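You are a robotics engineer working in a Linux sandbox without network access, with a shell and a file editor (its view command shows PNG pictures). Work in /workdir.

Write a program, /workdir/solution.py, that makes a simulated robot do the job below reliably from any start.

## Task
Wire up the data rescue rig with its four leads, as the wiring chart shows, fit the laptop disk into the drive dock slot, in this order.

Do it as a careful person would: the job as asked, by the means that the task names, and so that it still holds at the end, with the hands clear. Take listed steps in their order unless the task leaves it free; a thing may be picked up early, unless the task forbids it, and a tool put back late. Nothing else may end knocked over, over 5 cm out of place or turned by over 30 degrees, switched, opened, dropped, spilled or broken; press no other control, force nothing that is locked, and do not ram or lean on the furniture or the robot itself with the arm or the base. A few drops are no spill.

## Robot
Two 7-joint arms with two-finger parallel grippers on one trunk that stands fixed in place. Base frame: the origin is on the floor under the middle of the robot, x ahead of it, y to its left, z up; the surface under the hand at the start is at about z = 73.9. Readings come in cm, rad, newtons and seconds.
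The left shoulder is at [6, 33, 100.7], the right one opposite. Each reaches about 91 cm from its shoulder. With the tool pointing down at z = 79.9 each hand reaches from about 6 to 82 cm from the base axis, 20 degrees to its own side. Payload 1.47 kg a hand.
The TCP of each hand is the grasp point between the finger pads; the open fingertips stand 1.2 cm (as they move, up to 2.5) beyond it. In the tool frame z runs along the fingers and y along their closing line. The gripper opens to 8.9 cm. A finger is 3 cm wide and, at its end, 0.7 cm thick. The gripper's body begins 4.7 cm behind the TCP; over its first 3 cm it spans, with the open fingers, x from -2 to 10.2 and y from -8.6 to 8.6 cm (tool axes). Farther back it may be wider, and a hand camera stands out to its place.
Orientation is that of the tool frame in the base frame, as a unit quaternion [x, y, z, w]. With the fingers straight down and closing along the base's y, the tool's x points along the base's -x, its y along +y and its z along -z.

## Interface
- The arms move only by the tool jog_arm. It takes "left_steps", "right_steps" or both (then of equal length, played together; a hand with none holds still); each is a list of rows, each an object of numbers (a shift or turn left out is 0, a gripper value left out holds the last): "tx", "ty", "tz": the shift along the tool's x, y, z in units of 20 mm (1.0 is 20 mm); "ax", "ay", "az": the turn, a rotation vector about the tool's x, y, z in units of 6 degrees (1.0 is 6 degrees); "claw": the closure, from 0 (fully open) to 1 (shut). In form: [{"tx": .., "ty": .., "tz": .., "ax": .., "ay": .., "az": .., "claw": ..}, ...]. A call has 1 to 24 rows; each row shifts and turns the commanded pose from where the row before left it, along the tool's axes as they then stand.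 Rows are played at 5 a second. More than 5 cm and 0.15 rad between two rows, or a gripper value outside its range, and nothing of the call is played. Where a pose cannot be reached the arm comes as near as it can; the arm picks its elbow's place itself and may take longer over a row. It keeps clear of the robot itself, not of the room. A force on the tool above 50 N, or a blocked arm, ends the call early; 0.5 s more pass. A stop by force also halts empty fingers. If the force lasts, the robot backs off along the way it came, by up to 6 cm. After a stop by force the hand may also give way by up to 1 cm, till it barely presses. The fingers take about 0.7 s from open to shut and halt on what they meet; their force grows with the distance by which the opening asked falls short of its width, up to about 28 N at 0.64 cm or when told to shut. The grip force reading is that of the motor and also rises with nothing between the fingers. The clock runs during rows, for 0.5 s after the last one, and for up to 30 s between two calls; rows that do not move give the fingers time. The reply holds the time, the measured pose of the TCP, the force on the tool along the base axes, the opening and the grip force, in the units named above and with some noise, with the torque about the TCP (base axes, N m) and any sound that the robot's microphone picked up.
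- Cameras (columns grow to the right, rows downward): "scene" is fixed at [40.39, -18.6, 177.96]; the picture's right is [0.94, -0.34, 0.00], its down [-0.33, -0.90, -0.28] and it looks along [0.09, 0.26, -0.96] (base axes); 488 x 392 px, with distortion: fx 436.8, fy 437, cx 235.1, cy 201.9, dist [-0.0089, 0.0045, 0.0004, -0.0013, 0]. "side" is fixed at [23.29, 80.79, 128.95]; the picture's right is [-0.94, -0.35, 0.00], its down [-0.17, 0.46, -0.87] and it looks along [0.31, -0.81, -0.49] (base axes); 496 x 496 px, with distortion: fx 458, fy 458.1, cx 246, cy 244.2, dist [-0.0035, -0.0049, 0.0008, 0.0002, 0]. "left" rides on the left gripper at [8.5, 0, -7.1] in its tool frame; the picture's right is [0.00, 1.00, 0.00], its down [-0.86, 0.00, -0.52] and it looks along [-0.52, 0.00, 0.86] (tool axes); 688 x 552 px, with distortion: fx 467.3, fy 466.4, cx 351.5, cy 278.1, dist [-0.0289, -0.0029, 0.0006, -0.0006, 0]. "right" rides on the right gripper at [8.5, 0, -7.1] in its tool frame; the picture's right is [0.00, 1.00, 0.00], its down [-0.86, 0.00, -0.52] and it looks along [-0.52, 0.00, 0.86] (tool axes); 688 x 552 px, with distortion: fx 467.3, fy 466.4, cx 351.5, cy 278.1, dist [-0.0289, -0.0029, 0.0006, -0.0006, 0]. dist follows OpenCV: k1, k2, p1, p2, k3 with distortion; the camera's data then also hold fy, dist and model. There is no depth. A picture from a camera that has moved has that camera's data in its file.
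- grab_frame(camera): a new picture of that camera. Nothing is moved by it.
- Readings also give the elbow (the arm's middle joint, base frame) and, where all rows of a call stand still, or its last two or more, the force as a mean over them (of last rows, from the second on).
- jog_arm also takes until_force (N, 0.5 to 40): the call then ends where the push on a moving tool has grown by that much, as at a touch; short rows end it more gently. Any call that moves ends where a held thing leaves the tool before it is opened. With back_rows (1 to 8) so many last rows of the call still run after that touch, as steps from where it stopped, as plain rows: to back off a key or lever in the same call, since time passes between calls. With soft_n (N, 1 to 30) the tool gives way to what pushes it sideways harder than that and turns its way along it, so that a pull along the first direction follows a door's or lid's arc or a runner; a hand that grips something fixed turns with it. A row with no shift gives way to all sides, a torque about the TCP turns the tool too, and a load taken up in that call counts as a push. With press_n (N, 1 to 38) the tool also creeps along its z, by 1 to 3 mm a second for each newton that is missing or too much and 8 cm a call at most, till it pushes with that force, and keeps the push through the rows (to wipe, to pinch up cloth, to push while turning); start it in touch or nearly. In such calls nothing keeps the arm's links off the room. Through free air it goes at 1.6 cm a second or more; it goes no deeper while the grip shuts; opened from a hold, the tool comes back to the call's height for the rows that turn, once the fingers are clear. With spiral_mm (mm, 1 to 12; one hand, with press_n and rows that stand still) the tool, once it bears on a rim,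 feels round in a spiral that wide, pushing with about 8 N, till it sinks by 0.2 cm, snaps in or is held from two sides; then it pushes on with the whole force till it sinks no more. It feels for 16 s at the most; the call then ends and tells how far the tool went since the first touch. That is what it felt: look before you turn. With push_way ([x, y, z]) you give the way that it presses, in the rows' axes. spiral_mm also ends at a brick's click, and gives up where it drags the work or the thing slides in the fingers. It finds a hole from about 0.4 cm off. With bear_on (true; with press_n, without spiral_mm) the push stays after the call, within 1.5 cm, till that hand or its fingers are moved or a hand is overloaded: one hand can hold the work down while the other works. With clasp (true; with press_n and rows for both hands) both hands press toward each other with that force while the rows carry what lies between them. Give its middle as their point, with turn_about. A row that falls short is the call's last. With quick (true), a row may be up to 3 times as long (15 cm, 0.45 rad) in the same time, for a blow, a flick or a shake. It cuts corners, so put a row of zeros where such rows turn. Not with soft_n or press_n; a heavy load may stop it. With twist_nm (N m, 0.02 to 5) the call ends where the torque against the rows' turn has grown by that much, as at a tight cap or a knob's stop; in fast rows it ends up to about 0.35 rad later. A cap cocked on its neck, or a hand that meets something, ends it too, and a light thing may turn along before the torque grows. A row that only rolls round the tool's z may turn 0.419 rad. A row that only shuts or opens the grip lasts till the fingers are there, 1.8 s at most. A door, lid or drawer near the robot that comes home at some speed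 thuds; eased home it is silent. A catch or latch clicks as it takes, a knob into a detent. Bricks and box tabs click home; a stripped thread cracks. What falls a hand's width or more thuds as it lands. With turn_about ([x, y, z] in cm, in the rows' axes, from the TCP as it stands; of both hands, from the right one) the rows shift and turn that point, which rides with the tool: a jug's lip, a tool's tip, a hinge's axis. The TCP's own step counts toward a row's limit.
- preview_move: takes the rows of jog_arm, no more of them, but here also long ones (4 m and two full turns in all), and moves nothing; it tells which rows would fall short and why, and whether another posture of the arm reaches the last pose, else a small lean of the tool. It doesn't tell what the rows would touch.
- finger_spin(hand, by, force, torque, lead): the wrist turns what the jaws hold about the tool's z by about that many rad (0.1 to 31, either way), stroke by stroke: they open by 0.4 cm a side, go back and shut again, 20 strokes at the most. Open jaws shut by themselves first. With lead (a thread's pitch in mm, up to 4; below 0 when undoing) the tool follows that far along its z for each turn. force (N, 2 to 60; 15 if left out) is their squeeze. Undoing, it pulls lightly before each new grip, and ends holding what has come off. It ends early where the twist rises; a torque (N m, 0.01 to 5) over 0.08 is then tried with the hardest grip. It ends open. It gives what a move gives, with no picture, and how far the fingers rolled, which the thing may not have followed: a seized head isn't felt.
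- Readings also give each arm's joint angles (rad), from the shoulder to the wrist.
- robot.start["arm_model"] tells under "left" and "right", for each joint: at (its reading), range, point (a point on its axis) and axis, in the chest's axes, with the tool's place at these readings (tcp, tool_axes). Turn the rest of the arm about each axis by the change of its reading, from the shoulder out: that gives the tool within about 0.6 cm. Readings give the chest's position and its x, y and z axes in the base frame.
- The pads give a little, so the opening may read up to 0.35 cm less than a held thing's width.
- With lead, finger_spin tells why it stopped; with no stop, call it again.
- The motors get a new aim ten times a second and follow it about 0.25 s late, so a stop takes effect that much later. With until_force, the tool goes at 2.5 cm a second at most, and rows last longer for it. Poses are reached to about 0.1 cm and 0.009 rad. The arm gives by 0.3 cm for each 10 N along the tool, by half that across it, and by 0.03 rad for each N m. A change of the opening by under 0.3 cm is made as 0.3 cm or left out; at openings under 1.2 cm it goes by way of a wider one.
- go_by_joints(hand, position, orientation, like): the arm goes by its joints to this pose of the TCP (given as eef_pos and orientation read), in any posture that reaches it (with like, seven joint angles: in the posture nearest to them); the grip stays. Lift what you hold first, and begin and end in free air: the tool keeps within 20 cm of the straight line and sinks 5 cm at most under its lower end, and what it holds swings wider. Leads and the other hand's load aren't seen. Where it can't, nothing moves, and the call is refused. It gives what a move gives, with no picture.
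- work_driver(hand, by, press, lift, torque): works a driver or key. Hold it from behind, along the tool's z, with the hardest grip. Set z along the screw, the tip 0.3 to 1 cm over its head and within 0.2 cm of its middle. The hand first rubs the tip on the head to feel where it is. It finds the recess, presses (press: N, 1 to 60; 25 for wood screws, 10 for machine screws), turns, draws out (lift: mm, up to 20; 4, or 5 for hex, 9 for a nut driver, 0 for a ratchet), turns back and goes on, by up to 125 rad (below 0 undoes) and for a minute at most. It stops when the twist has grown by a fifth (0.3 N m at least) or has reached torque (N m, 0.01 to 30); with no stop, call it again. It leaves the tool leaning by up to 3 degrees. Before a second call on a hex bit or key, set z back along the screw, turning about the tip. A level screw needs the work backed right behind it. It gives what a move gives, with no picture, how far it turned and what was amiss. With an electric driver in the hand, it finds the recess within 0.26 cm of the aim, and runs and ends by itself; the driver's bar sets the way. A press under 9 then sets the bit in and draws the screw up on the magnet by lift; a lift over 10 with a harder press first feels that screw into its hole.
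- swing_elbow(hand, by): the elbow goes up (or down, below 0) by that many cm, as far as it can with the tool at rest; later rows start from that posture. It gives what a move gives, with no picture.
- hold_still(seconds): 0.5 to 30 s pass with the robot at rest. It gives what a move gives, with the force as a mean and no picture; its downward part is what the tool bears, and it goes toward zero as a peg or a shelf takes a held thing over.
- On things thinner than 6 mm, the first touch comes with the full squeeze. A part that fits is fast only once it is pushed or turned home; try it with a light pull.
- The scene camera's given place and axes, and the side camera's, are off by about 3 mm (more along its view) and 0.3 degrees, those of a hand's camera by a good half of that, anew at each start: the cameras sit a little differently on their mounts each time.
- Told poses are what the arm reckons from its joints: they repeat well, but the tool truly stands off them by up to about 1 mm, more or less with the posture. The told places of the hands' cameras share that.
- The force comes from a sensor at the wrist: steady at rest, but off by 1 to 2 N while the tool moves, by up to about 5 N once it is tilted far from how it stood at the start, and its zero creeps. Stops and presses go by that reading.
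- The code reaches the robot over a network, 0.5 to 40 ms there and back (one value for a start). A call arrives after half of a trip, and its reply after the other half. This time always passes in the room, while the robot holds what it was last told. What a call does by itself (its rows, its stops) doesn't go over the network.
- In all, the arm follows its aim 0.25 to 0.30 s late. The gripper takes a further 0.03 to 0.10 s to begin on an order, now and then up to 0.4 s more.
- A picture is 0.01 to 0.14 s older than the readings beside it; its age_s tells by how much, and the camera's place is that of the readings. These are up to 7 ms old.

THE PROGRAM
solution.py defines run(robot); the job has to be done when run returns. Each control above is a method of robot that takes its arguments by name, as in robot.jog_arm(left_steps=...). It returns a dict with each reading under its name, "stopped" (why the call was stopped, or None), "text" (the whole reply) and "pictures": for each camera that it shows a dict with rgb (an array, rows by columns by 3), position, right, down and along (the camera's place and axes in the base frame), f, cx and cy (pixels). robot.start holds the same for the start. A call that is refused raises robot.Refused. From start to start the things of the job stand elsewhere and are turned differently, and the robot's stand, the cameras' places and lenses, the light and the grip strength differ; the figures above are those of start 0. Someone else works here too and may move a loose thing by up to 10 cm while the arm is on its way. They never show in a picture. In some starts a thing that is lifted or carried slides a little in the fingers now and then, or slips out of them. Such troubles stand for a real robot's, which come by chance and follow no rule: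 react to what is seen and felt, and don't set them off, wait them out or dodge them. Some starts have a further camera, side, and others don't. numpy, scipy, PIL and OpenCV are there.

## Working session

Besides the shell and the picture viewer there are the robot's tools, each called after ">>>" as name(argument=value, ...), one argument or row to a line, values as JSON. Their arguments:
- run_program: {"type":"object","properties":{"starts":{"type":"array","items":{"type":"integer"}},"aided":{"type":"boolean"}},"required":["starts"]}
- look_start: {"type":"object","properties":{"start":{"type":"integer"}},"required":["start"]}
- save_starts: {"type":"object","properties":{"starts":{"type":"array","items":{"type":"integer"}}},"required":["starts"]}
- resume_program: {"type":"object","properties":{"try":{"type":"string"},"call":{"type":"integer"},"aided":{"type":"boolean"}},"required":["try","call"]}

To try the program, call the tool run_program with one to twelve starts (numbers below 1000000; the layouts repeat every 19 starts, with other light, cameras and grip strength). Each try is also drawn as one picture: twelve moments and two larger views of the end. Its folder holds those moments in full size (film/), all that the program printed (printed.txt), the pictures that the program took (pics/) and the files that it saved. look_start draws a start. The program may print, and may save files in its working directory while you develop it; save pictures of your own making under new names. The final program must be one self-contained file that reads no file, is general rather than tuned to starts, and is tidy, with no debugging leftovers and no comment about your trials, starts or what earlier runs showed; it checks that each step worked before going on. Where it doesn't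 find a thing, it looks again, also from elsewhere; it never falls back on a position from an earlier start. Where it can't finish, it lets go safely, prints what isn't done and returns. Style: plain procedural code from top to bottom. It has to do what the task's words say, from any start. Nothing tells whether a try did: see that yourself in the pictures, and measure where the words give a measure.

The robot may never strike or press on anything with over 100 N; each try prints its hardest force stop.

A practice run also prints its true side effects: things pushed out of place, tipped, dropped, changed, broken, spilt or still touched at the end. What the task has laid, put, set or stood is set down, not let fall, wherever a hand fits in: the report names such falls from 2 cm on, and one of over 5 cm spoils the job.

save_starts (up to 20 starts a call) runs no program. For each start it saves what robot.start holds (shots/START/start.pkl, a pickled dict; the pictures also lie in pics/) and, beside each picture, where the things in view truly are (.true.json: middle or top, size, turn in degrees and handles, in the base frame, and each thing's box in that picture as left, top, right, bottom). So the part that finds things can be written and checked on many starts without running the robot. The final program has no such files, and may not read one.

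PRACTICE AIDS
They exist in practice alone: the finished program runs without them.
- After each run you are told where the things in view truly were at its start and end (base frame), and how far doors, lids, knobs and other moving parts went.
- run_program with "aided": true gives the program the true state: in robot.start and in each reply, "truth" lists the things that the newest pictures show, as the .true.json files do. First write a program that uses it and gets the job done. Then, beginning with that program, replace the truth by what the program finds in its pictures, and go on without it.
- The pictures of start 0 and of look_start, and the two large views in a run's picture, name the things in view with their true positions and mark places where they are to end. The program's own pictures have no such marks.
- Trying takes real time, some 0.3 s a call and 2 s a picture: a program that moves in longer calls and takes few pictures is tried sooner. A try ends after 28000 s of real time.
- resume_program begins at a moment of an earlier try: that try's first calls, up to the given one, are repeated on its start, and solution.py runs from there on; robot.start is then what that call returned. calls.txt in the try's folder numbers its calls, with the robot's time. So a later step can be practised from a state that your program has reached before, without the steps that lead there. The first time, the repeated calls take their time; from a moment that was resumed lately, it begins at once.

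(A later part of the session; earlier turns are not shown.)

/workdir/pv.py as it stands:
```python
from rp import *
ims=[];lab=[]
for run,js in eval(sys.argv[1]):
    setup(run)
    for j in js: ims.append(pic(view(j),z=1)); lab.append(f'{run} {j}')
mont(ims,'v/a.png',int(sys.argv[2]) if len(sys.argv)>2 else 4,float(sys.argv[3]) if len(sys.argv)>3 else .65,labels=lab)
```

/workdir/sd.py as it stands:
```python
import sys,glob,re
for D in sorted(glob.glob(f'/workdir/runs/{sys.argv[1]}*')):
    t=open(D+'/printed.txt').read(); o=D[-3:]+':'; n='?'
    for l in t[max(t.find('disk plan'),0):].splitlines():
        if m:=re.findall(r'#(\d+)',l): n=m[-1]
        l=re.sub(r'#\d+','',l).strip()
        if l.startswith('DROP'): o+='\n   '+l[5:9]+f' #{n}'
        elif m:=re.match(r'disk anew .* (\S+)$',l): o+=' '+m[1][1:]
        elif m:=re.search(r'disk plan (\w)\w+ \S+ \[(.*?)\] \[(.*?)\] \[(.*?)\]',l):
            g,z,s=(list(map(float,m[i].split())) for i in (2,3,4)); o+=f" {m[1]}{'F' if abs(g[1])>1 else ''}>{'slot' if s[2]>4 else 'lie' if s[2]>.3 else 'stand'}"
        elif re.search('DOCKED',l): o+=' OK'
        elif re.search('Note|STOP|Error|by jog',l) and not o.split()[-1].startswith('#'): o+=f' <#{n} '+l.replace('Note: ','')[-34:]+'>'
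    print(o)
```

>>> run_program(
  starts=[162,163,164,165,166,167,168,169,170,171,172,173],
)

```text
start 162: the program ran to its end; ended at 1320 s after 964 calls; force stops 0; side effects: none; picture: runs/037_start162/film.png
truly, at the start (base frame, cm): red power lead middle [40.9, 24.5, 73.5]; red power plug middle [51.1, 28.3, 73.8], turned -83.0 degrees; red power plug middle [51.8, 23.4, 73.8], turned -83.0 degrees; blue data lead middle [42.9, 5.6, 73.5]; blue data plug middle [52.1, 11.5, 73.7], turned -71.0 degrees; blue data plug middle [53.8, 6.8, 73.7], turned -70.0 degrees; yellow network lead middle [38.8, -12.5, 73.5]; yellow network plug middle [49.8, -14.4, 73.9], turned -113.0 degrees; yellow network plug middle [47.8, -19.0, 73.9], turned -113.0 degrees; black video lead middle [28.3, -35.3, 73.5]; black video plug middle [38.9, -26.0, 73.7], turned -69.0 degrees; black video plug middle [42.4, -35.4, 73.7], turned -69.0 degrees; laptop disk middle [45.0, 41.9, 78.9], turned 28.0 degrees; drive dock slot top [63.6, 16.0, 77.6], turned -92.0 degrees; drive stand middle [45.0, 41.9, 74.6], turned 28.0 degrees; return label middle [45.8, 61.2, 80.7], turned -92.0 degrees
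truly, at the end (base frame, cm): red power lead middle [47.4, 24.9, 75.4]; red power plug middle [57.7, 30.3, 77.6], turned -92.0 degrees; red power plug middle [57.3, 19.1, 77.7], turned -92.0 degrees; blue data lead middle [46.7, 8.9, 75.8]; blue data plug middle [57.1, 13.5, 77.7], turned -92.0 degrees; blue data plug middle [56.7, 3.6, 77.7], turned -93.0 degrees; yellow network lead middle [45.9, -17.4, 75.6]; yellow network plug middle [56.4, -12.0, 77.7], turned -92.0 degrees; yellow network plug middle [56.0, -23.7, 77.7], turned -92.0 degrees; black video lead middle [45.5, -22.4, 75.7]; black video plug middle [56.4, -6.8, 77.7], turned -92.0 degrees; black video plug middle [55.2, -38.7, 77.7], turned -92.0 degrees; laptop disk middle [61.9, 24.1, 76.7], turned -99.0 degrees; drive dock slot top [63.6, 16.0, 77.6], turned -92.0 degrees; drive stand middle [45.0, 41.9, 74.6], turned 28.0 degrees; return label middle [45.8, 61.2, 80.7], turned -92.0 degrees

start 163: the program ran to its end; ended at 2237 s after 1379 calls; force stops 0; side effects: none; picture: runs/037_start163/film.png
truly, at the start (base frame, cm): red power lead middle [42.2, 16.1, 75.3]; red power plug middle [52.1, 20.8, 75.6], turned -78.0 degrees; red power plug middle [53.2, 15.9, 75.6], turned -78.0 degrees; blue data lead middle [43.7, 2.7, 75.4]; blue data plug middle [53.2, 8.0, 75.5], turned -73.0 degrees; blue data plug middle [54.6, 3.2, 75.5], turned -73.0 degrees; yellow network lead middle [37.2, -1.8, 75.4]; yellow network plug middle [47.8, -4.6, 75.7], turned -120.0 degrees; yellow network plug middle [45.6, -9.1, 75.7], turned -118.0 degrees; black video lead middle [41.2, -27.3, 75.2]; black video plug middle [55.3, -28.8, 75.5], turned -117.0 degrees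; black video plug middle [50.7, -37.8, 75.5], turned -117.0 degrees; laptop disk middle [55.8, 38.4, 80.7], turned -1.0 degrees; drive dock slot top [69.7, 15.8, 79.4], turned -92.0 degrees; drive stand middle [55.8, 38.4, 76.4], turned -1.0 degrees
truly, at the end (base frame, cm): red power lead middle [53.9, 21.6, 80.2]; red power plug middle [63.6, 29.9, 79.5], turned -90.0 degrees; red power plug middle [63.2, 18.7, 79.4], turned -89.0 degrees; blue data lead middle [52.9, 7.5, 77.5]; blue data plug middle [63.2, 13.1, 79.5], turned -92.0 degrees; blue data plug middle [62.9, 3.3, 79.5], turned -92.0 degrees; yellow network lead middle [52.4, -17.0, 77.3]; yellow network plug middle [62.7, -12.3, 79.5], turned -92.0 degrees; yellow network plug middle [62.4, -24.0, 79.5], turned -92.0 degrees; black video lead middle [51.9, -22.9, 77.4]; black video plug middle [62.6, -7.2, 79.4], turned -91.0 degrees; black video plug middle [61.8, -39.0, 79.5], turned -92.0 degrees; laptop disk middle [44.4, -3.4, 75.5], turned 87.0 degrees; drive dock slot top [69.7, 15.8, 79.4], turned -92.0 degrees; drive stand middle [55.8, 38.4, 76.4], turned -1.0 degrees; return label middle [51.5, 60.8, 82.5], turned -92.0 degrees

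start 164: the program ran to its end; ended at 1418 s after 1066 calls; force stops 0; side effects: none; picture: runs/037_start164/film.png
truly, at the start (base frame, cm): red power lead middle [42.3, 27.1, 74.6]; red power plug middle [52.7, 30.2, 74.9], turned -87.0 degrees; red power plug middle [53.0, 25.2, 74.9], turned -87.0 degrees; blue data lead middle [41.7, 9.4, 74.6]; blue data plug middle [49.3, 17.3, 74.8], turned -57.0 degrees; blue data plug middle [52.0, 13.1, 74.8], turned -57.0 degrees; yellow network lead middle [45.6, -9.2, 74.7]; yellow network plug middle [56.7, -9.1, 75.0], turned -103.0 degrees; yellow network plug middle [55.6, -14.0, 75.0], turned -103.0 degrees; black video lead middle [38.4, -31.1, 74.6]; black video plug middle [49.7, -22.5, 74.9], turned -73.0 degrees; black video plug middle [52.6, -32.0, 74.9], turned -73.0 degrees; laptop disk middle [51.8, 43.6, 80.0], turned 17.0 degrees; drive dock slot top [65.2, 17.8, 78.7], turned -84.0 degrees; drive stand middle [51.8, 43.6, 75.7], turned 17.0 degrees; return label middle [41.1, 59.9, 81.9], turned -84.0 degrees
truly, at the end (base frame, cm): red power lead middle [48.0, 23.9, 76.4]; red power plug middle [57.3, 31.0, 78.8], turned -83.0 degrees; red power plug middle [58.5, 19.9, 78.7], turned -83.0 degrees; blue data lead middle [49.5, 8.3, 76.9]; blue data plug middle [59.1, 14.3, 78.8], turned -83.0 degrees; blue data plug middle [60.2, 4.5, 78.8], turned -84.0 degrees; yellow network lead middle [52.6, -17.9, 76.8]; yellow network plug middle [62.1, -11.0, 78.8], turned -84.0 degrees; yellow network plug middle [63.4, -22.6, 78.8], turned -84.0 degrees; black video lead middle [52.9, -22.8, 76.9]; black video plug middle [61.4, -5.8, 78.8], turned -83.0 degrees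; black video plug middle [64.9, -37.5, 78.8], turned -84.0 degrees; laptop disk middle [65.3, 17.8, 83.7], turned -84.0 degrees; drive dock slot top [65.2, 17.8, 78.7], turned -84.0 degrees; return label middle [41.1, 59.9, 81.9], turned -84.0 degrees; drive stand middle [51.8, 43.6, 75.7], turned 17.0 degrees

start 165: the program ran to its end; ended at 912 s after 671 calls; force stops 0; side effects: none; picture: runs/037_start165/film.png
truly, at the start (base frame, cm): red power lead middle [44.3, 22.7, 74.6]; red power plug middle [55.2, 22.7, 74.9], turned -103.0 degrees; red power plug middle [54.1, 17.8, 74.9], turned -103.0 degrees; blue data lead middle [53.3, 7.7, 74.6]; blue data plug middle [63.7, 11.2, 74.8], turned -84.0 degrees; blue data plug middle [64.2, 6.3, 74.8], turned -84.0 degrees; yellow network lead middle [49.1, -14.0, 74.6]; yellow network plug middle [60.5, -15.9, 75.0], turned -110.0 degrees; yellow network plug middle [57.8, -20.0, 75.0], turned -108.0 degrees; black video lead middle [38.6, -22.3, 74.6]; black video plug middle [51.7, -26.9, 74.9], turned -130.0 degrees; black video plug middle [45.9, -34.7, 74.9], turned -130.0 degrees; laptop disk middle [59.0, 33.0, 80.0], turned -16.0 degrees; drive dock slot top [74.3, 12.9, 78.7], turned -97.0 degrees; drive stand middle [59.0, 33.0, 75.7], turned -16.0 degrees
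truly, at the end (base frame, cm): red power lead middle [59.4, 22.9, 75.8]; red power plug middle [69.5, 27.6, 78.8], turned -97.0 degrees; red power plug middle [68.2, 16.5, 78.7], turned -97.0 degrees; blue data lead middle [56.8, 7.2, 76.9]; blue data plug middle [67.5, 10.9, 78.8], turned -97.0 degrees; blue data plug middle [66.4, 1.1, 78.8], turned -97.0 degrees; yellow network lead middle [53.9, -19.0, 76.7]; yellow network plug middle [64.8, -14.4, 78.8], turned -97.0 degrees; yellow network plug middle [63.4, -26.1, 78.8], turned -97.0 degrees; black video lead middle [53.1, -23.8, 76.8]; black video plug middle [65.2, -9.2, 78.8], turned -97.0 degrees; black video plug middle [61.4, -40.9, 78.8], turned -97.0 degrees; laptop disk middle [57.6, 22.1, 75.3], turned -57.0 degrees; drive stand middle [58.9, 33.0, 75.7], turned -16.0 degrees; return label middle [60.2, 59.4, 81.9], turned -97.0 degrees

start 166: the program ran to its end; ended at 2465 s after 1638 calls; force stops 1, the hardest at 61 N; side effects: none; picture: runs/037_start166/film.png
truly, at the start (base frame, cm): red power lead middle [47.9, 23.5, 74.5]; red power plug middle [58.3, 26.7, 74.8], turned -86.0 degrees; red power plug middle [58.7, 21.7, 74.8], turned -86.0 degrees; blue data lead middle [48.6, 3.7, 74.5]; blue data plug middle [59.5, 3.6, 74.7], turned -104.0 degrees; blue data plug middle [58.3, -1.3, 74.7], turned -104.0 degrees; yellow network lead middle [47.9, -24.3, 74.5]; yellow network plug middle [56.0, -16.7, 74.9], turned -60.0 degrees; yellow network plug middle [58.5, -21.0, 74.9], turned -60.0 degrees; black video lead middle [44.3, -43.1, 74.5]; black video plug middle [53.3, -32.2, 74.8], turned -60.0 degrees; black video plug middle [58.3, -40.9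, 74.8], turned -60.0 degrees; laptop disk middle [50.3, 32.8, 79.9], turned -1.0 degrees; drive dock slot top [72.7, 10.6, 78.6], turned -93.0 degrees; drive stand middle [50.3, 32.8, 75.6], turned -1.0 degrees
truly, at the end (base frame, cm): red power lead middle [59.5, 21.2, 79.4]; red power plug middle [66.8, 25.0, 78.7], turned -96.0 degrees; red power plug middle [66.3, 13.6, 78.6], turned -91.0 degrees; blue data lead middle [55.7, 3.6, 76.8]; blue data plug middle [66.2, 8.0, 78.7], turned -93.0 degrees; blue data plug middle [65.7, -1.8, 78.7], turned -93.0 degrees; yellow network lead middle [54.7, -22.8, 76.6]; yellow network plug middle [65.2, -17.4, 78.7], turned -92.0 degrees; yellow network plug middle [64.7, -29.1, 78.7], turned -93.0 degrees; black video lead middle [54.2, -27.7, 76.8]; black video plug middle [65.2, -12.2, 78.7], turned -92.0 degrees; black video plug middle [63.8, -44.1, 78.7], turned -93.0 degrees; laptop disk middle [62.4, 19.7, 74.7], turned 83.0 degrees; drive dock slot top [72.7, 10.6, 78.6], turned -93.0 degrees; drive stand middle [50.2, 32.8, 75.6], turned -1.0 degrees; return label middle [55.3, 55.9, 81.8], turned -93.0 degrees

start 167: the program ran to its end; ended at 1627 s after 1225 calls; force stops 0; side effects: none; picture: runs/037_start167/film.png
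truly, at the start (base frame, cm): red power lead middle [34.8, 29.2, 73.4]; red power plug middle [44.7, 24.6, 73.7], turned -128.0 degrees; red power plug middle [41.6, 20.7, 73.7], turned -128.0 degrees; blue data lead middle [41.8, 8.7, 73.3]; blue data plug middle [51.8, 13.1, 73.6], turned -79.0 degrees; blue data plug middle [52.7, 8.2, 73.6], turned -79.0 degrees; yellow network lead middle [31.5, -1.4, 73.4]; yellow network plug middle [42.7, -0.9, 73.8], turned -100.0 degrees; yellow network plug middle [41.7, -5.8, 73.8], turned -100.0 degrees; black video lead middle [30.0, -28.5, 73.3]; black video plug middle [41.0, -19.5, 73.6], turned -71.0 degrees; black video plug middle [44.2, -29.0, 73.6], turned -71.0 degrees; laptop disk middle [46.7, 39.8, 78.8], turned -24.0 degrees; drive dock slot top [63.6, 20.3, 77.5], turned -90.0 degrees; drive stand middle [46.7, 39.8, 74.4], turned -24.0 degrees; return label middle [44.1, 64.8, 80.6], turned -90.0 degrees
truly, at the end (base frame, cm): red power lead middle [47.1, 28.9, 75.2]; red power plug middle [57.1, 34.4, 77.5], turned -91.0 degrees; red power plug middle [57.1, 23.1, 77.5], turned -90.0 degrees; blue data lead middle [46.9, 12.6, 75.6]; blue data plug middle [57.1, 17.5, 77.6], turned -90.0 degrees; blue data plug middle [57.1, 7.6, 77.6], turned -90.0 degrees; yellow network lead middle [47.1, -13.8, 75.4]; yellow network plug middle [57.3, -8.0, 77.5], turned -90.0 degrees; yellow network plug middle [57.3, -19.6, 77.5], turned -90.0 degrees; black video lead middle [46.8, -18.7, 75.5]; black video plug middle [57.1, -2.8, 77.6], turned -90.0 degrees; black video plug middle [57.1, -34.6, 77.5], turned -91.0 degrees; laptop disk middle [63.5, 20.3, 82.5], turned -90.0 degrees; drive dock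 slot top [63.6, 20.3, 77.5], turned -90.0 degrees; drive stand middle [46.6, 39.8, 74.4], turned -24.0 degrees; return label middle [44.1, 64.8, 80.6], turned -90.0 degrees

start 168: the program ran to its end; ended at 975 s after 728 calls; force stops 0; side effects: none; picture: runs/037_start168/film.png
truly, at the start (base frame, cm): red power lead middle [44.4, 20.7, 74.3]; red power plug middle [52.4, 28.1, 74.6], turned -61.0 degrees; red power plug middle [54.9, 23.7, 74.6], turned -61.0 degrees; blue data lead middle [42.4, 7.4, 74.3]; blue data plug middle [53.2, 6.1, 74.5], turned -110.0 degrees; blue data plug middle [51.5, 1.4, 74.5], turned -110.0 degrees; yellow network lead middle [38.7, -7.1, 74.4]; yellow network plug middle [49.5, -4.3, 74.7], turned -88.0 degrees; yellow network plug middle [49.6, -9.3, 74.7], turned -88.0 degrees; black video lead middle [41.8, -26.9, 74.3]; black video plug middle [55.0, -21.6, 74.6], turned -89.0 degrees; black video plug middle [55.2, -31.6, 74.6], turned -89.0 degrees; laptop disk middle [54.1, 40.6, 79.7], turned -16.0 degrees; drive dock slot top [67.7, 16.0, 78.4], turned -92.0 degrees; drive stand middle [54.1, 40.6, 75.4], turned -16.0 degrees; return label middle [49.8, 61.1, 81.6], turned -92.0 degrees
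truly, at the end (base frame, cm): red power lead middle [51.5, 24.9, 76.5]; red power plug middle [61.7, 30.2, 78.5], turned -92.0 degrees; red power plug middle [61.3, 19.0, 78.5], turned -92.0 degrees; blue data lead middle [50.8, 8.7, 76.6]; blue data plug middle [61.1, 13.4, 78.5], turned -92.0 degrees; blue data plug middle [60.8, 3.5, 78.5], turned -92.0 degrees; yellow network lead middle [50.0, -17.6, 76.4]; yellow network plug middle [60.5, -12.1, 78.5], turned -92.0 degrees; yellow network plug middle [60.1, -23.8, 78.5], turned -92.0 degrees; black video lead middle [49.6, -22.5, 76.5]; black video plug middle [60.4, -6.9, 78.5], turned -91.0 degrees; black video plug middle [59.3, -38.8, 78.5], turned -92.0 degrees; laptop disk middle [36.5, 40.3, 74.5], turned 138.0 degrees; drive dock slot top [67.7, 16.0, 78.4], turned -92.0 degrees; drive stand middle [54.1, 40.6, 75.4], turned -16.0 degrees; return label middle [49.8, 61.1, 81.6], turned -92.0 degrees

start 169: the program ran to its end; ended at 1332 s after 1019 calls; force stops 0; side effects: none; picture: runs/037_start169/film.png
truly, at the start (base frame, cm): red power lead middle [42.2, 20.0, 74.8]; red power plug middle [52.3, 24.2, 75.1], turned -81.0 degrees; red power plug middle [53.1, 19.2, 75.1], turned -81.0 degrees; blue data lead middle [45.1, 1.4, 74.8]; blue data plug middle [55.5, -1.9, 75.0], turned -120.0 degrees; blue data plug middle [53.0, -6.2, 75.0], turned -120.0 degrees; yellow network lead middle [43.3, -7.2, 74.9]; yellow network plug middle [53.5, -11.6, 75.2], turned -127.0 degrees; yellow network plug middle [50.5, -15.6, 75.2], turned -126.0 degrees; black video lead middle [30.8, -41.2, 74.7]; black video plug middle [39.1, -29.7, 75.1], turned -57.0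 degrees; black video plug middle [44.6, -38.1, 75.1], turned -57.0 degrees; laptop disk middle [49.5, 33.5, 80.2], turned 12.0 degrees; drive dock slot top [67.0, 9.8, 78.9], turned -91.0 degrees; drive stand middle [49.5, 33.5, 75.9], turned 12.0 degrees; return label middle [48.4, 54.6, 82.1], turned -91.0 degrees
truly, at the end (base frame, cm): red power lead middle [50.6, 18.5, 76.8]; red power plug middle [60.8, 23.9, 78.9], turned -91.0 degrees; red power plug middle [60.6, 12.7, 79.0], turned -91.0 degrees; blue data lead middle [50.2, 2.4, 77.1]; blue data plug middle [60.5, 7.1, 79.0], turned -91.0 degrees; blue data plug middle [60.3, -2.8, 79.0], turned -91.0 degrees; yellow network lead middle [49.9, -24.0, 77.0]; yellow network plug middle [60.2, -18.4, 79.0], turned -91.0 degrees; yellow network plug middle [60.0, -30.1, 79.0], turned -91.0 degrees; black video lead middle [49.6, -29.0, 77.1]; black video plug middle [60.1, -13.2, 79.1], turned -91.0 degrees; black video plug middle [59.6, -45.1, 79.0], turned -91.0 degrees; laptop disk middle [67.0, 9.7, 83.9], turned -91.0 degrees; drive dock slot top [67.0, 9.8, 78.9], turned -91.0 degrees; return label middle [48.4, 54.6, 82.1], turned -91.0 degrees; drive stand middle [49.5, 33.5, 75.9], turned 12.0 degrees

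start 170: the program ran to its end; ended at 1785 s after 1295 calls; force stops 0; side effects: none; picture: runs/037_start170/film.png
truly, at the start (base frame, cm): red power lead middle [50.1, 24.2, 74.1]; red power plug middle [61.2, 25.8, 74.3], turned -112.0 degrees; red power plug middle [59.3, 21.2, 74.3], turned -112.0 degrees; blue data lead middle [45.8, 5.8, 74.0]; blue data plug middle [56.7, 6.2, 74.2], turned -101.0 degrees; blue data plug middle [55.7, 1.3, 74.2], turned -101.0 degrees; yellow network lead middle [42.6, -7.8, 74.1]; yellow network plug middle [53.5, -5.6, 74.4], turned -92.0 degrees; yellow network plug middle [53.4, -10.6, 74.4], turned -91.0 degrees; black video lead middle [28.8, -20.0, 73.8]; black video plug middle [43.0, -19.0, 74.3], turned -106.0 degrees; black video plug middle [40.2, -28.6, 74.3], turned -106.0 degrees; laptop disk middle [50.3, 31.3, 79.5], turned -44.0 degrees; drive dock slot top [69.5, 9.3, 78.2], turned -97.0 degrees; drive stand middle [50.3, 31.3, 75.1], turned -44.0 degrees
truly, at the end (base frame, cm): red power lead middle [54.3, 17.7, 76.2]; red power plug middle [64.7, 24.0, 78.2], turned -97.0 degrees; red power plug middle [63.4, 12.9, 78.2], turned -96.0 degrees; blue data lead middle [52.0, 3.6, 76.3]; blue data plug middle [62.7, 7.3, 78.3], turned -97.0 degrees; blue data plug middle [61.6, -2.5, 78.2], turned -97.0 degrees; yellow network lead middle [49.0, -22.6, 76.1]; yellow network plug middle [59.9, -18.1, 78.2], turned -97.0 degrees; yellow network plug middle [58.5, -29.6, 78.2], turned -97.0 degrees; black video lead middle [48.2, -27.5, 76.2]; black video plug middle [60.3, -12.8, 78.2], turned -97.0 degrees; black video plug middle [56.5, -44.5, 78.2], turned -97.0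 degrees; laptop disk middle [69.4, 9.2, 83.1], turned -97.0 degrees; drive dock slot top [69.5, 9.3, 78.2], turned -97.0 degrees; drive stand middle [50.2, 31.3, 75.1], turned -44.0 degrees; return label middle [55.6, 55.8, 81.3], turned -97.0 degrees

start 171: the program ran to its end; ended at 2068 s after 1517 calls; force stops 1, the hardest at 64 N; side effects: none; picture: runs/037_start171/film.png
truly, at the start (base frame, cm): red power lead middle [38.6, 25.1, 74.9]; red power plug middle [47.1, 32.0, 75.2], turned -64.0 degrees; red power plug middle [49.3, 27.5, 75.2], turned -64.0 degrees; blue data lead middle [42.6, 2.2, 75.0]; blue data plug middle [51.8, 8.0, 75.1], turned -71.0 degrees; blue data plug middle [53.5, 3.3, 75.1], turned -70.0 degrees; yellow network lead middle [46.4, -0.9, 74.9]; yellow network plug middle [57.5, -3.9, 75.3], turned -118.0 degrees; yellow network plug middle [54.2, -8.3, 75.3], turned -115.0 degrees; black video lead middle [34.6, -23.2, 74.8]; black video plug middle [46.8, -16.0, 75.1], turned -80.0 degrees; black video plug middle [48.5, -25.8, 75.1], turned -80.0 degrees; laptop disk middle [43.0, 40.7, 80.3], turned -14.0 degrees; drive dock slot top [67.4, 23.0, 79.0], turned -89.0 degrees; drive stand middle [43.0, 40.7, 76.0], turned -14.0 degrees
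truly, at the end (base frame, cm): red power lead middle [53.0, 29.2, 76.0]; red power plug middle [60.5, 36.8, 79.1], turned -85.0 degrees; red power plug middle [60.8, 25.7, 79.0], turned -88.0 degrees; blue data lead middle [50.9, 14.2, 77.5]; blue data plug middle [61.0, 20.0, 79.1], turned -88.0 degrees; blue data plug middle [61.3, 10.2, 79.1], turned -89.0 degrees; yellow network lead middle [51.8, -11.4, 77.0]; yellow network plug middle [61.9, -5.4, 79.1], turned -88.0 degrees; yellow network plug middle [62.2, -17.1, 79.1], turned -89.0 degrees; black video lead middle [51.7, -16.4, 77.1]; black video plug middle [61.6, -0.2, 79.0], turned -88.0 degrees; black video plug middle [62.4, -32.1, 79.1], turned -89.0 degrees; laptop disk middle [52.8, 30.8, 75.5], turned 16.0 degrees; drive stand middle [43.0, 40.7, 76.0], turned -14.0 degrees; return label middle [46.9, 67.0, 82.1], turned -89.0 degrees; label feeder middle [52.0, 67.2, 78.3], turned -89.0 degrees
truly, parts that move: teal mailer right inner wall turns from 90 (shut) to 0 (open) degrees: -0 at the start, -0 to -0 on the way, -0 at the end

start 172: the program ran to its end; ended at 1772 s after 1235 calls; force stops 0; side effects: none; picture: runs/037_start172/film.png
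truly, at the start (base frame, cm): red power lead middle [35.7, 11.8, 73.8]; red power plug middle [46.6, 11.6, 74.0], turned -104.0 degrees; red power plug middle [45.3, 6.7, 74.1], turned -104.0 degrees; blue data lead middle [42.4, 3.0, 73.7]; blue data plug middle [52.3, -1.7, 73.9], turned -128.0 degrees; blue data plug middle [49.2, -5.6, 73.9], turned -128.0 degrees; yellow network lead middle [32.5, -26.4, 73.8]; yellow network plug middle [43.4, -24.2, 74.1], turned -92.0 degrees; yellow network plug middle [43.2, -29.2, 74.1], turned -92.0 degrees; black video lead middle [28.9, -44.8, 73.7]; black video plug middle [39.0, -34.9, 74.0], turned -66.0 degrees; black video plug middle [43.0, -44.1, 74.0], turned -66.0 degrees; laptop disk middle [55.6, 27.5, 79.2], turned -26.0 degrees; drive dock slot top [64.3, 1.3, 77.8], turned -92.0 degrees; drive stand middle [55.6, 27.5, 74.8], turned -26.0 degrees
truly, at the end (base frame, cm): red power lead middle [48.1, 10.4, 75.8]; red power plug middle [58.5, 15.6, 77.9], turned -92.0 degrees; red power plug middle [58.0, 4.4, 77.9], turned -93.0 degrees; blue data lead middle [47.3, -5.7, 76.0]; blue data plug middle [57.7, -1.2, 77.9], turned -92.0 degrees; blue data plug middle [57.3, -11.1, 77.9], turned -92.0 degrees; yellow network lead middle [46.3, -32.0, 75.9]; yellow network plug middle [56.8, -26.7, 77.9], turned -92.0 degrees; yellow network plug middle [56.3, -38.4, 77.9], turned -93.0 degrees; black video lead middle [45.9, -37.0, 76.0]; black video plug middle [56.8, -21.5, 77.9], turned -92.0 degrees; black video plug middle [55.5, -53.4, 77.9], turned -93.0 degrees; laptop disk middle [38.3, -18.9, 78.4], turned -6.0 degrees; return label middle [46.8, 46.6, 81.0], turned -92.0 degrees; label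 feeder middle [51.9, 46.4, 77.2], turned -92.0 degrees; drive stand middle [55.6, 27.5, 74.8], turned -26.0 degrees

start 173: the program ran to its end; ended at 1142 s after 812 calls; force stops 0; side effects: none; picture: runs/037_start173/film.png
truly, at the start (base frame, cm): red power lead middle [37.8, 4.1, 75.3]; red power plug middle [46.3, 10.9, 75.6], turned -65.0 degrees; red power plug middle [48.4, 6.3, 75.6], turned -67.0 degrees; blue data lead middle [38.9, -5.6, 75.2]; blue data plug middle [48.4, 0.4, 75.5], turned -69.0 degrees; blue data plug middle [49.5, -4.3, 75.5], turned -69.0 degrees; yellow network lead middle [38.4, -30.5, 75.3]; yellow network plug middle [48.6, -26.0, 75.7], turned -79.0 degrees; yellow network plug middle [49.5, -31.0, 75.7], turned -79.0 degrees; black video lead middle [26.9, -37.1, 75.3]; black video plug middle [41.1, -36.0, 75.5], turned -107.0 degrees; black video plug middle [38.2, -45.6, 75.5], turned -106.0 degrees; laptop disk middle [55.5, 27.6, 80.7], turned 19.0 degrees; drive dock slot top [65.5, 4.1, 79.4], turned -96.0 degrees; drive stand middle [55.5, 27.6, 76.3], turned 19.0 degrees; return label middle [51.2, 50.5, 82.5], turned -96.0 degrees
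truly, at the end (base frame, cm): red power lead middle [50.0, 14.2, 77.3]; red power plug middle [60.7, 18.7, 79.4], turned -95.0 degrees; red power plug middle [59.5, 7.7, 79.4], turned -97.0 degrees; blue data lead middle [48.1, -1.6, 77.5]; blue data plug middle [58.8, 2.1, 79.5], turned -96.0 degrees; blue data plug middle [57.7, -7.8, 79.5], turned -97.0 degrees; yellow network lead middle [45.3, -27.9, 77.4]; yellow network plug middle [56.1, -23.3, 79.5], turned -96.0 degrees; yellow network plug middle [54.8, -34.9, 79.5], turned -97.0 degrees; black video lead middle [44.5, -32.8, 77.5]; black video plug middle [56.5, -18.1, 79.5], turned -96.0 degrees; black video plug middle [53.0, -49.8, 79.4], turned -97.0 degrees; laptop disk middle [67.8, 28.1, 75.4], turned -97.0 degrees; drive dock slot top [65.5, 4.1, 79.4], turned -96.0 degrees; return label middle [51.2, 50.5, 82.5], turned -96.0 degrees; drive stand middle [55.5, 27.6, 76.3], turned 19.0 degrees
```

```bash
cd /workdir && python sd.py 037 | cut -c1-900; python sm.py 037 330
```

```text
162: l>slot
   0.55 #62 .93 l>stand .95 l>slot OK l>slot
   0.54 #90 .95 l>lie .95 r>stand <#112 ething slipped from the right hand> .95 r>stand .94 l>slot OK l>slot
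   0.60 #140 .18 .23 .17 .32 .32 .18 <#165 the disk was not found>
163: l>slot
   0.14 #70 .4 .47 .35 .51 .44 .36 l>lie .73 r>stand .9 l>slot OK l>slot
   0.50 #116 .36 .63 .17 .34 .29 .3 l>stand <#131 the disk is caught> .63 .59 .36 .57 .35 .67 l>lie <#148 the disk is no longer where it was> .64 .6 .38 .47 .39 .68 l>lie <#164 he left arm was held up on its way> .33 .63 .55 .43 .27 .66 l>stand <#180    1.4   2.53] [38.77 33.41 90.9 ]> <#180 the left arm cannot reach a pose> .35 .63 .55 .22 .31 .55 l>lie <#195 the disk is caught> <#195 the disk is caught> .63 .61 .5 .47 .09 .66 l>lie <#212 mething slipped from the left hand> .74 r>lie <#223 .23 1.22 0.51] [45.85 -5.49 86.87]> <#223 the right arm cannot reach a pose> .75 r>lie <#236 ething slipped from the right hand> .74 r>lie <#246 ething slipped from the right hand> .71 <#253 o many attempts at the disk failed>
164: l>slot
   0.45 #62 .44 .56 .57 .15 .65 .54 l>stand <#75    1.38 -2.53] [34.34 27.33 90.29]> <#75 the left arm cannot reach a pose> .36 .7 l>stand <#84    1.38 -2.53] [34.22 26.67 90.29]> <#84 the left arm cannot reach a pose> .37 .7 l>lie <#96 1  0.74 -2.48] [44.22 -5.91 86.72]> .8 r>stand .95 l>slot OK l>slot
   0.68 #126 .73 l>stand .95 l>slot OK l>slot
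   0.69 #154 .46 .27 .59 .24 .76 l>stand .95 l>slot OK
165: l>slot
   0.41 #62 .95 l>lie <#73 2  0.75  1.34] [49.86 -5.34 86.4 ]> <#73 the left arm cannot reach a pose> .9 l>lie <#87 mething slipped from the left hand> .24 .26 .18 .2 .13 .12 <#116 the disk was not found>
166: l>slot
   0.67 #61 .16 .17 .23 .92 r>stand .94 l>slot OK l>slot
   0.18 #92 .81 l>lie <#102 mething slipped from the left hand> .21 .74 l>lie <#112 the disk is no longer where it was> .75 l>lie <#120    1.38 -2.53] [49.2  26.36 90.11]> <#120 the left arm cannot reach a pose> .75 l>lie .79 r>stand .94 l>slot OK l>slot
   0.21 #161 .79 l>lie <#172    0.87  0.11] [49.76 -9.43 85.62]> <#172 the left arm cannot reach a pose> .79 l>lie <#185 the disk is caught> <#185 the disk is caught> .78 l>lie <#195 the disk is caught> <#195 the disk is caught> .72 l>lie <#206 he left arm was held up on its way> .56 .46 .32 .26 .29 .23 l>lie <#225 7  0.2   0.08] [49.86 -9.44 86.38]> <#225 the left arm cannot reach a pose> .67 .28 .25 .46 .33 .26 l>lie <#244 2  0.93  0.04] [45.89 -9.28 85.88]> <#244 the left arm cannot reach a pose> .74 l>lie <#258 9  0.23  0.18] [47.76 -9.37 86.3 ]> <#258 the left arm cannot reach a pose> <#259 anded pose is now the measured one> <#259 he left arm was held up on its way> <#259 anded pose is now the measured one> <#259 he left arm was held up on its way> .26 .25 .58 .49 .22 .32 l>lie <#274 the disk is caught> .64 .23 .19 .19 .15 .18 l>lie <#291 the disk is no longer where it was> .64 .23
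167: l>slot
   0.64 #60 .95 l>lie <#71 anded pose is now the measured one> <#71 he left arm was held up on its way> .96 l>stand <#79 the left arm cannot reach a pose> .95 l>lie .95 r>stand .94 l>slot OK l>slot
   0.41 #120 .96 l>lie .95 r>stand .95 l>slot OK l>slot
   0.32 #161 .95 l>lie <#174    0.6   0.9 ] [56.75 20.17 93.51]> <#174 the left arm cannot reach a pose> .96 r>stand .94 l>slot OK
168: l>slot
   0.72 #61 .3 .32 .26 .18 .57 .34 l>stand .89 l>slot OK l>slot
   0.23 #94 .29 .29 .47 .29 .25 .12 <#119 the disk was not found>
169: l>slot
   0.59 #61 .84 l>lie .95 r>stand .94 l>slot OK l>slot
   0.53 #102 .83 l>slot OK l>slot
   0.73 #117 .87 l>lie .95 r>stand .94 l>slot OK
170: l>slot
   0.72 #70 .68 .28 .26 .49 .71 l>stand <#85 5  0.88 -1.86] [42.03 -7.02 92.05]> <#85 the left arm cannot reach a pose> .74 l>lie <#98 mething slipped from the left hand> .79 l>stand .69 .15 .93 r>slot OK r>slot
   0.04 #128 .92 l>lie .95 r>stand .94 l>slot OK l>slot
   0.51 #169 .07 .93 l>lie .95 r>stand .94 l>slot OK
171: l>slot
   0.11 #58 .21 .47 .52 .64 .3 .17 l>lie <#72 the disk is no longer where it was> .72 l>lie <#97 e disk did not go down all the way> .73 l>lie .22 .66 .53 .59 .54 .79 r>stand .9 l>slot OK l>slot
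   0.23 #148 .94 l>lie <#158 the disk is caught> <#158 the disk is caught> .92 l>lie <#169 anded pose is now the measured one> <#169 he left arm was held up on its way> .86 l>lie <#183 he left arm was held up on its way> .86 l>lie <#195 the disk is no longer where it was> <#196 7  0.93  2.73] [54.58 22.42 97.92]> <#196 the left arm cannot reach a pose> .89 l>lie .92 r>stand .9 l>slot OK l>slot
   0.25 #236 .78 <#244 12 0.30no hand can get at the disk>
172: l>slot
   0.70 #60 .24 .28 .23 .54 .94 l>stand <#72 the left arm cannot reach a pose> .27 .3 .21 .23 .94 l>stand <#101 e disk did not go down all the way> .26 .28 .2 .53 .94 l>stand <#116 the left arm cannot reach a pose> .27 .29 .17 .23 .94 r>stand <#129 the disk is no longer where it was> .29 .29 .19 .24 .94 r>stand .94 l>slot <#153 1.41 -0.63] [ 38.25 -21.26  88.4 ]> <#153 the left arm cannot reach a pose> .94 l>slot <#160 1.41 -0.64] [ 38.23 -21.26  88.38]> <#160 the left arm cannot reach a pose> .95 l>slot <#167 1.43 -0.64] [ 38.09 -21.6   89.37]> <#167 the left arm cannot reach a pose> .95 l>slot <#174 1.4  -0.63] [ 38.19 -21.21  88.38]> <#174 the left arm cannot reach a pose> .94 <#181 o many attempts at the disk failed>
173: l>slot
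   0.16 #73 .26 .62 .26 .16 .63 .48 l>lie .8 r>stand .94 l>slot OK l>slot
   0.07 #119 .61 .92 <#128 15 0.26no hand can get at the disk>
start162:  bla>Sr(24) bla>-r[2.0,0,0,0 aside] yel>Br(12) yel>Rr(10) bla>Rr(19) blu>Rl(16) blu>Dl(20) red>Dl(17) red>Pl(10)
start163:  bla>Sr(19) yel>Br(11) yel>Rl[0.2,-22,0,0 aside] <jog short None [-1.18  0.15 -2.38]> yel>Rr(21) bla>Rr(13) blu>Dl(20) red>-l[2.0,0,0,0 aside] blu>R <cable left [-11.97 -22.47   0.4 ] [-15.54  -8.93   0.4 ] 116 True> blu>Rr(17) red>Pl(11) red>Dl[2.0,0,180,4](12)
start164:  bla>Sr(17) bla>-r[2.0,0,0,0 aside] yel>Br(11) yel>Rl(12) bla>Rr(20) blu>Rl(16) blu>Dl(11) red>Dl(9) red>Pl(18)
start165:  bla>Sr(17) bla>-r[2.0,0,0,0 aside] yel>Br(12) yel>Rr(13) bla>Rr(18) blu>Rr(9) blu>Dl(12) red>Dl(19) red>Pl(20)
start166:  bla>Sr(17) yel>Br(13) yel>Rr[2.0,-10,180,1](11) bla>Rr[2.5,0,180,0](15) blu>Rr(12) blu>Dl(13) red>Dl(9) red>Pl(18)
start167:  bla>Sr(18) bla>-r[2.0,0,0,0 aside] yel>Br(11) yel>Rl(15) bla>Rr(17) blu>Rl[2.5,0,0,3](10) blu>Dl(11) red>Pl(12) red>Dl(19)
start168:  bla>Sr(15) bla>-r[2.0,0,0,0 aside] yel>Br(13) yel>Rl(15) bla>Rr(17) blu>Dl(12) blu>Rr(19) red>Dl(14) red>Pl(16)
start169:  bla>Sr(16) yel>Br(13) bla>-r[2.0,0,0,0 aside] yel>Rr(11) bla>Rr(18) blu>Dr(12) blu>Rr(17) red>Dl(14) red>Pl(19)
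start170:  bla>Sr(19) bla>-r[2.0,0,0,0 aside] yel>Br(11) yel>Rl(14) bla>Rr(15) blu>Rl(16) blu>Dl(9) red>Dl(10) red>Pl(13)
start171:  bla>Sr(13) bla>-r[2.0,0,0,0 aside] yel>Br(12) yel>Rl(16) bla>Rr(23) blu>Dl(14) blu>Rr(14) red>Dl(9) red>Pl(20)
start172:  bla>Sr(14) bla>-r[2.0,0,0,0 aside] yel>Br(11) yel>Rr(11) bla>Rr(21) blu>Rr(12) blu>Dr(17) red>Dl(17) red>Pl(17)
start173:  bla>Sr(11) bla>-r[2.5,0,0,0 aside] yel>Br(11) yel>Rr(11) bla>Rr(12) red>-l[2.0,0,0,0 aside] red>-l[2.0,0,0,0 aside] blu>Rl(14) blu>Dl(13) red>Dl(11) red>Pl(11)
```

```bash
cd /workdir && for s in 163 164 165 166 167 170 172; do echo == $s; grep -v lying runs/037*$s/printed.txt | grep -B4 "cannot reach" | grep -vE "again|width|docked|anew" | sed -E 's/(#[0-9]+( -?[0-9.]+)+)+//' | cut -c1-170 | head -14; done
```

```text
== 163
#180  disk plan left 1 [ 1.3 -0.   8.4] [-0.64  0.   -0.77] [-20.  -20.9   0. ] 88
  by jog [-0.12 -0.81 -0.    2.55 -0.    1.4   2.53] [38.77 33.41 90.9 ]
Note: the left arm cannot reach a pose
--
#222  held disk [ 0.04 -0.17  0.46 -1.72 -1.94  0.8 ] 0.52
#223  held disk [ 1.32 -0.61 -0.88 -5.8  -8.57  5.05] 0.34
  by jog [0.56 0.33 0.02 1.88 0.23 1.22 0.51] [45.85 -5.49 86.87]
Note: the right arm cannot reach a pose
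== 164
#75  disk plan left -1 [ 1.3 -0.   8.4] [-0.82  0.   -0.57] [-20.   -20.88   0.  ] 96
  by jog [-0.12 -0.81  0.    2.56  0.    1.38 -2.53] [34.34 27.33 90.29]
Note: the left arm cannot reach a pose
--
#84  disk plan left -1 [ 1.3 -0.   8.4] [-0.82  0.   -0.57] [-20.   -20.88   0.  ] 96
  by jog [-0.12 -0.81  0.    2.56 -0.    1.38 -2.53] [34.22 26.67 90.29]
Note: the left arm cannot reach a pose
== 165
#72  held disk [0.3  0.18 0.1  1.54 0.64 1.25] 0.86
#73  held disk [ 0.    0.18 -0.    1.54  0.01  1.28] 0.86
  by jog [ 0.14  0.27 -0.02  2.05  0.42  0.75  1.34] [49.86 -5.34 86.4 ]
Note: the left arm cannot reach a pose
== 166
#120  disk plan left -1 [ 1.3 -0.   1.8] [-0.91  0.    0.42] [-25.   -20.98   0.47] 149
  by jog [-0.12 -0.81  0.    2.57  0.    1.38 -2.53] [49.2  26.36 90.11]
Note: the left arm cannot reach a pose
--
#171  held disk [-2.14 -0.33  0.32 -2.94 13.57  6.36] 0.29
#172  held disk [-0.31 -1.25  0.33 -7.59 10.87  4.35] 0.37
  by jog [ 0.25  0.28 -0.01  2.01 -0.1   0.87  0.11] [49.76 -9.43 85.62]
Note: the left arm cannot reach a pose
--
#224  held disk [-0.31 -0.13 -0.01 -0.42 -3.03  1.14] 0.48
#225  held disk [-0.37 -0.3  -0.11 -2.35  6.63  3.62] 0.42
  by jog [ 0.31  0.11 -0.08  2.41 -0.07  0.2   0.08] [49.86 -9.44 86.38]
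Note: the left arm cannot reach a pose
--
== 167
Note: the left arm was held up on its way
#79  disk plan left -1 [-1.3  0.   8.4] [ 0.82  0.   -0.57] [-20.  -20.9   0. ] 90
Note: the left arm cannot reach a pose
--
3.91:-0 3.58:-0 3.32:-0 2.99:-0 2.77:-0 2.44:-0 2.10:-0 1.82:-0 1.44:0 1.19:0 0.85:-0 0.59:1 0.54:8 0.52:11 0.52:15 end [-1.8  2.2 14.6]
#174  held disk [ 0.02  0.08 -0.01  0.87  0.2  -1.52] 0.88
  disk down [-0.03  0.   -0.34]
  by jog [-0.29 -0.34  1.26  2.47  0.1   0.6   0.9 ] [56.75 20.17 93.51]
Note: the left arm cannot reach a pose
== 170
#84  held disk [-0.34 -0.02 -0.12 -0.69  3.49  0.92] 0.69
#85  held disk [ 0.04 -0.04  0.02 -1.21 -0.25  2.38] 0.63
  by jog [-0.04 -0.01  0.03  2.27  0.75  0.88 -1.86] [42.03 -7.02 92.05]
Note: the left arm cannot reach a pose
== 172
#72  disk plan left 1 [0.  0.  8.4] [-0.34  0.   -0.94] [-20.   -20.95   0.  ] 88
Note: the left arm cannot reach a pose
--
#116  disk plan left -1 [0.  0.  8.4] [-0.34  0.   -0.94] [-20.   -20.95   0.  ] 88
Note: the left arm cannot reach a pose
--
  disk plan left -1 [-0.   0.   8.4] [ 0.34  0.   -0.94] [5.32 0.01 4.4 ] -2
  REFUSED [ 1.    0.59  0.07  1.41 -0.22  1.41 -0.63] [ 1.1   1.03  0.    0.7  -0.18  1.71 -0.57]
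  by jog [ 1.    0.59  0.07  1.41 -0.22  1.41 -0.63] [ 38.25 -21.26  88.4 ]
  jog short None [-0.19  1.11  0.21]
Note: the left arm cannot reach a pose
--
  disk plan left -1 [-0.   0.   8.4] [ 0.34  0.   -0.94] [5.32 0.01 4.4 ] -2
  REFUSED [ 1.    0.59  0.07  1.4  -0.22  1.41 -0.64] [ 1.11  1.03  0.    0.7  -0.18  1.71 -0.57]
```

```bash
cd /workdir && grep -v lying runs/037*168/printed.txt | grep -A9 "DROP 0.23" | cut -c1-150; for s in 166 171; do grep -v lying runs/037*$s/printed.txt | grep -B8 -A3 -E "STOP.*(force|N)" | sed -E 's/(#[0-9]+( -?[0-9.]+)+)+//'| cut -c1-200; done; python pv.py "(('037*168',(96,97,98,99)),('037*165',(89,90,93)),('037*173',(122,)))" 4 0.62
```

```text
DROP 0.23 [-5.85 18.87]
  SOUND heard: thud, thud
Note: something slipped from the left hand
#95  docked [0.   0.53 0.08] 0.18
disk anew [-7.24 24.56 11.12] [0. 0. 1.] 0.29
disk anew [ 6.62 -0.06  4.87] [ 0.65 -0.55  0.52] 0.29
disk anew [ 0.95 -0.48 11.33] [ 0.22 -0.27  0.94] 0.47
disk anew [-21.31  21.24   5.52] [-0.23 -0.84 -0.5 ] 0.29
disk anew [-6.28 21.5  16.99] [0. 0. 1.] 0.25
disk anew [-15.95  18.74  19.15] [-0.03  0.69  0.72] 0.12
  STOP go_by_joints stopped (left hand): the held thing left the tool; the commanded pose is now the measured one
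  stop stopped (left hand): the held thing left the tool; the commanded pose is now the measured one [58.34 20.56 86.67] [58.59 20.4  86.51] [ 2.1 -3.6 -2.8]
  give way [ 3.  -1.9 -3.2] [58.59 20.4  86.51]
  give way [ 3.  -1.9 -3.2] [59.22 20.   85.84]
Note: the left arm was held up on its way
  put down early 6.249343274359319 [-0.1  0.2  0.6]
  give way [ 0.8  1.9 -3.5] [60.19 18.7  87.86]
  give way [ 0.8  1.9 -3.5] [60.39 19.17 87.  ]
  STOP go_by_joints stopped (left hand): the force on the tool passed its limit at 61 N (the readings are from after the stop); the commanded pose is now the measured one
  posture [ 0.11 -0.3   0.02  2.43 -0.04  0.88  1.38] [ 0.3   0.1  -0.12  2.22 -0.09  0.62  0.58]
  stop stopped (left hand): the force on the tool passed its limit at 61 N (the readings are from after the stop); the commanded pose is now the measured one [46.02 28.65 95.23] [56.38 25.05 89.08] [ 
  give way [ 12.5   0.2 -16.1] [56.38 25.05 89.08]
#159  docked [0.   0.38 0.34] 0.07
  posture [ 0.2  -0.02 -0.01  2.03 -0.    1.13 -1.38] [-0.36 -0.03  0.55  2.04  0.01  1.13 -1.38]
disk anew [-7.32  8.29  0.66] [-1.   -0.03 -0.01] 0.92
#166  disk plan left -1 [-1.3  0.   1.8] [0.91 0.   0.42] [-15.   -20.87   0.47] -178
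  disk again [ 0.16  0.09 -0.04  0.74 -2.35  0.52] 0.95
  disk width 6.99 [0.2 2.6 4.4] 0.1
#168  held disk [0.31 0.05 0.1  0.2  0.9  1.61] 0.95
#169  held disk [ 0.03  0.04  0.    0.18 -0.2   1.55] 0.95
  STOP go_by_joints stopped (left hand): the force on the tool passed its limit at 64 N (the readings are from after the stop); the commanded pose is now the measured one
  stop stopped (left hand): the force on the tool passed its limit at 64 N (the readings are from after the stop); the commanded pose is now the measured one [50.08 24.46 86.74] [51.85 28.66 85.62] [ 
  give way [ 11.3   9.5 -12. ] [51.85 28.66 85.62]
  give way [ 11.3   9.5 -12. ] [52.44 29.16 84.99]
```

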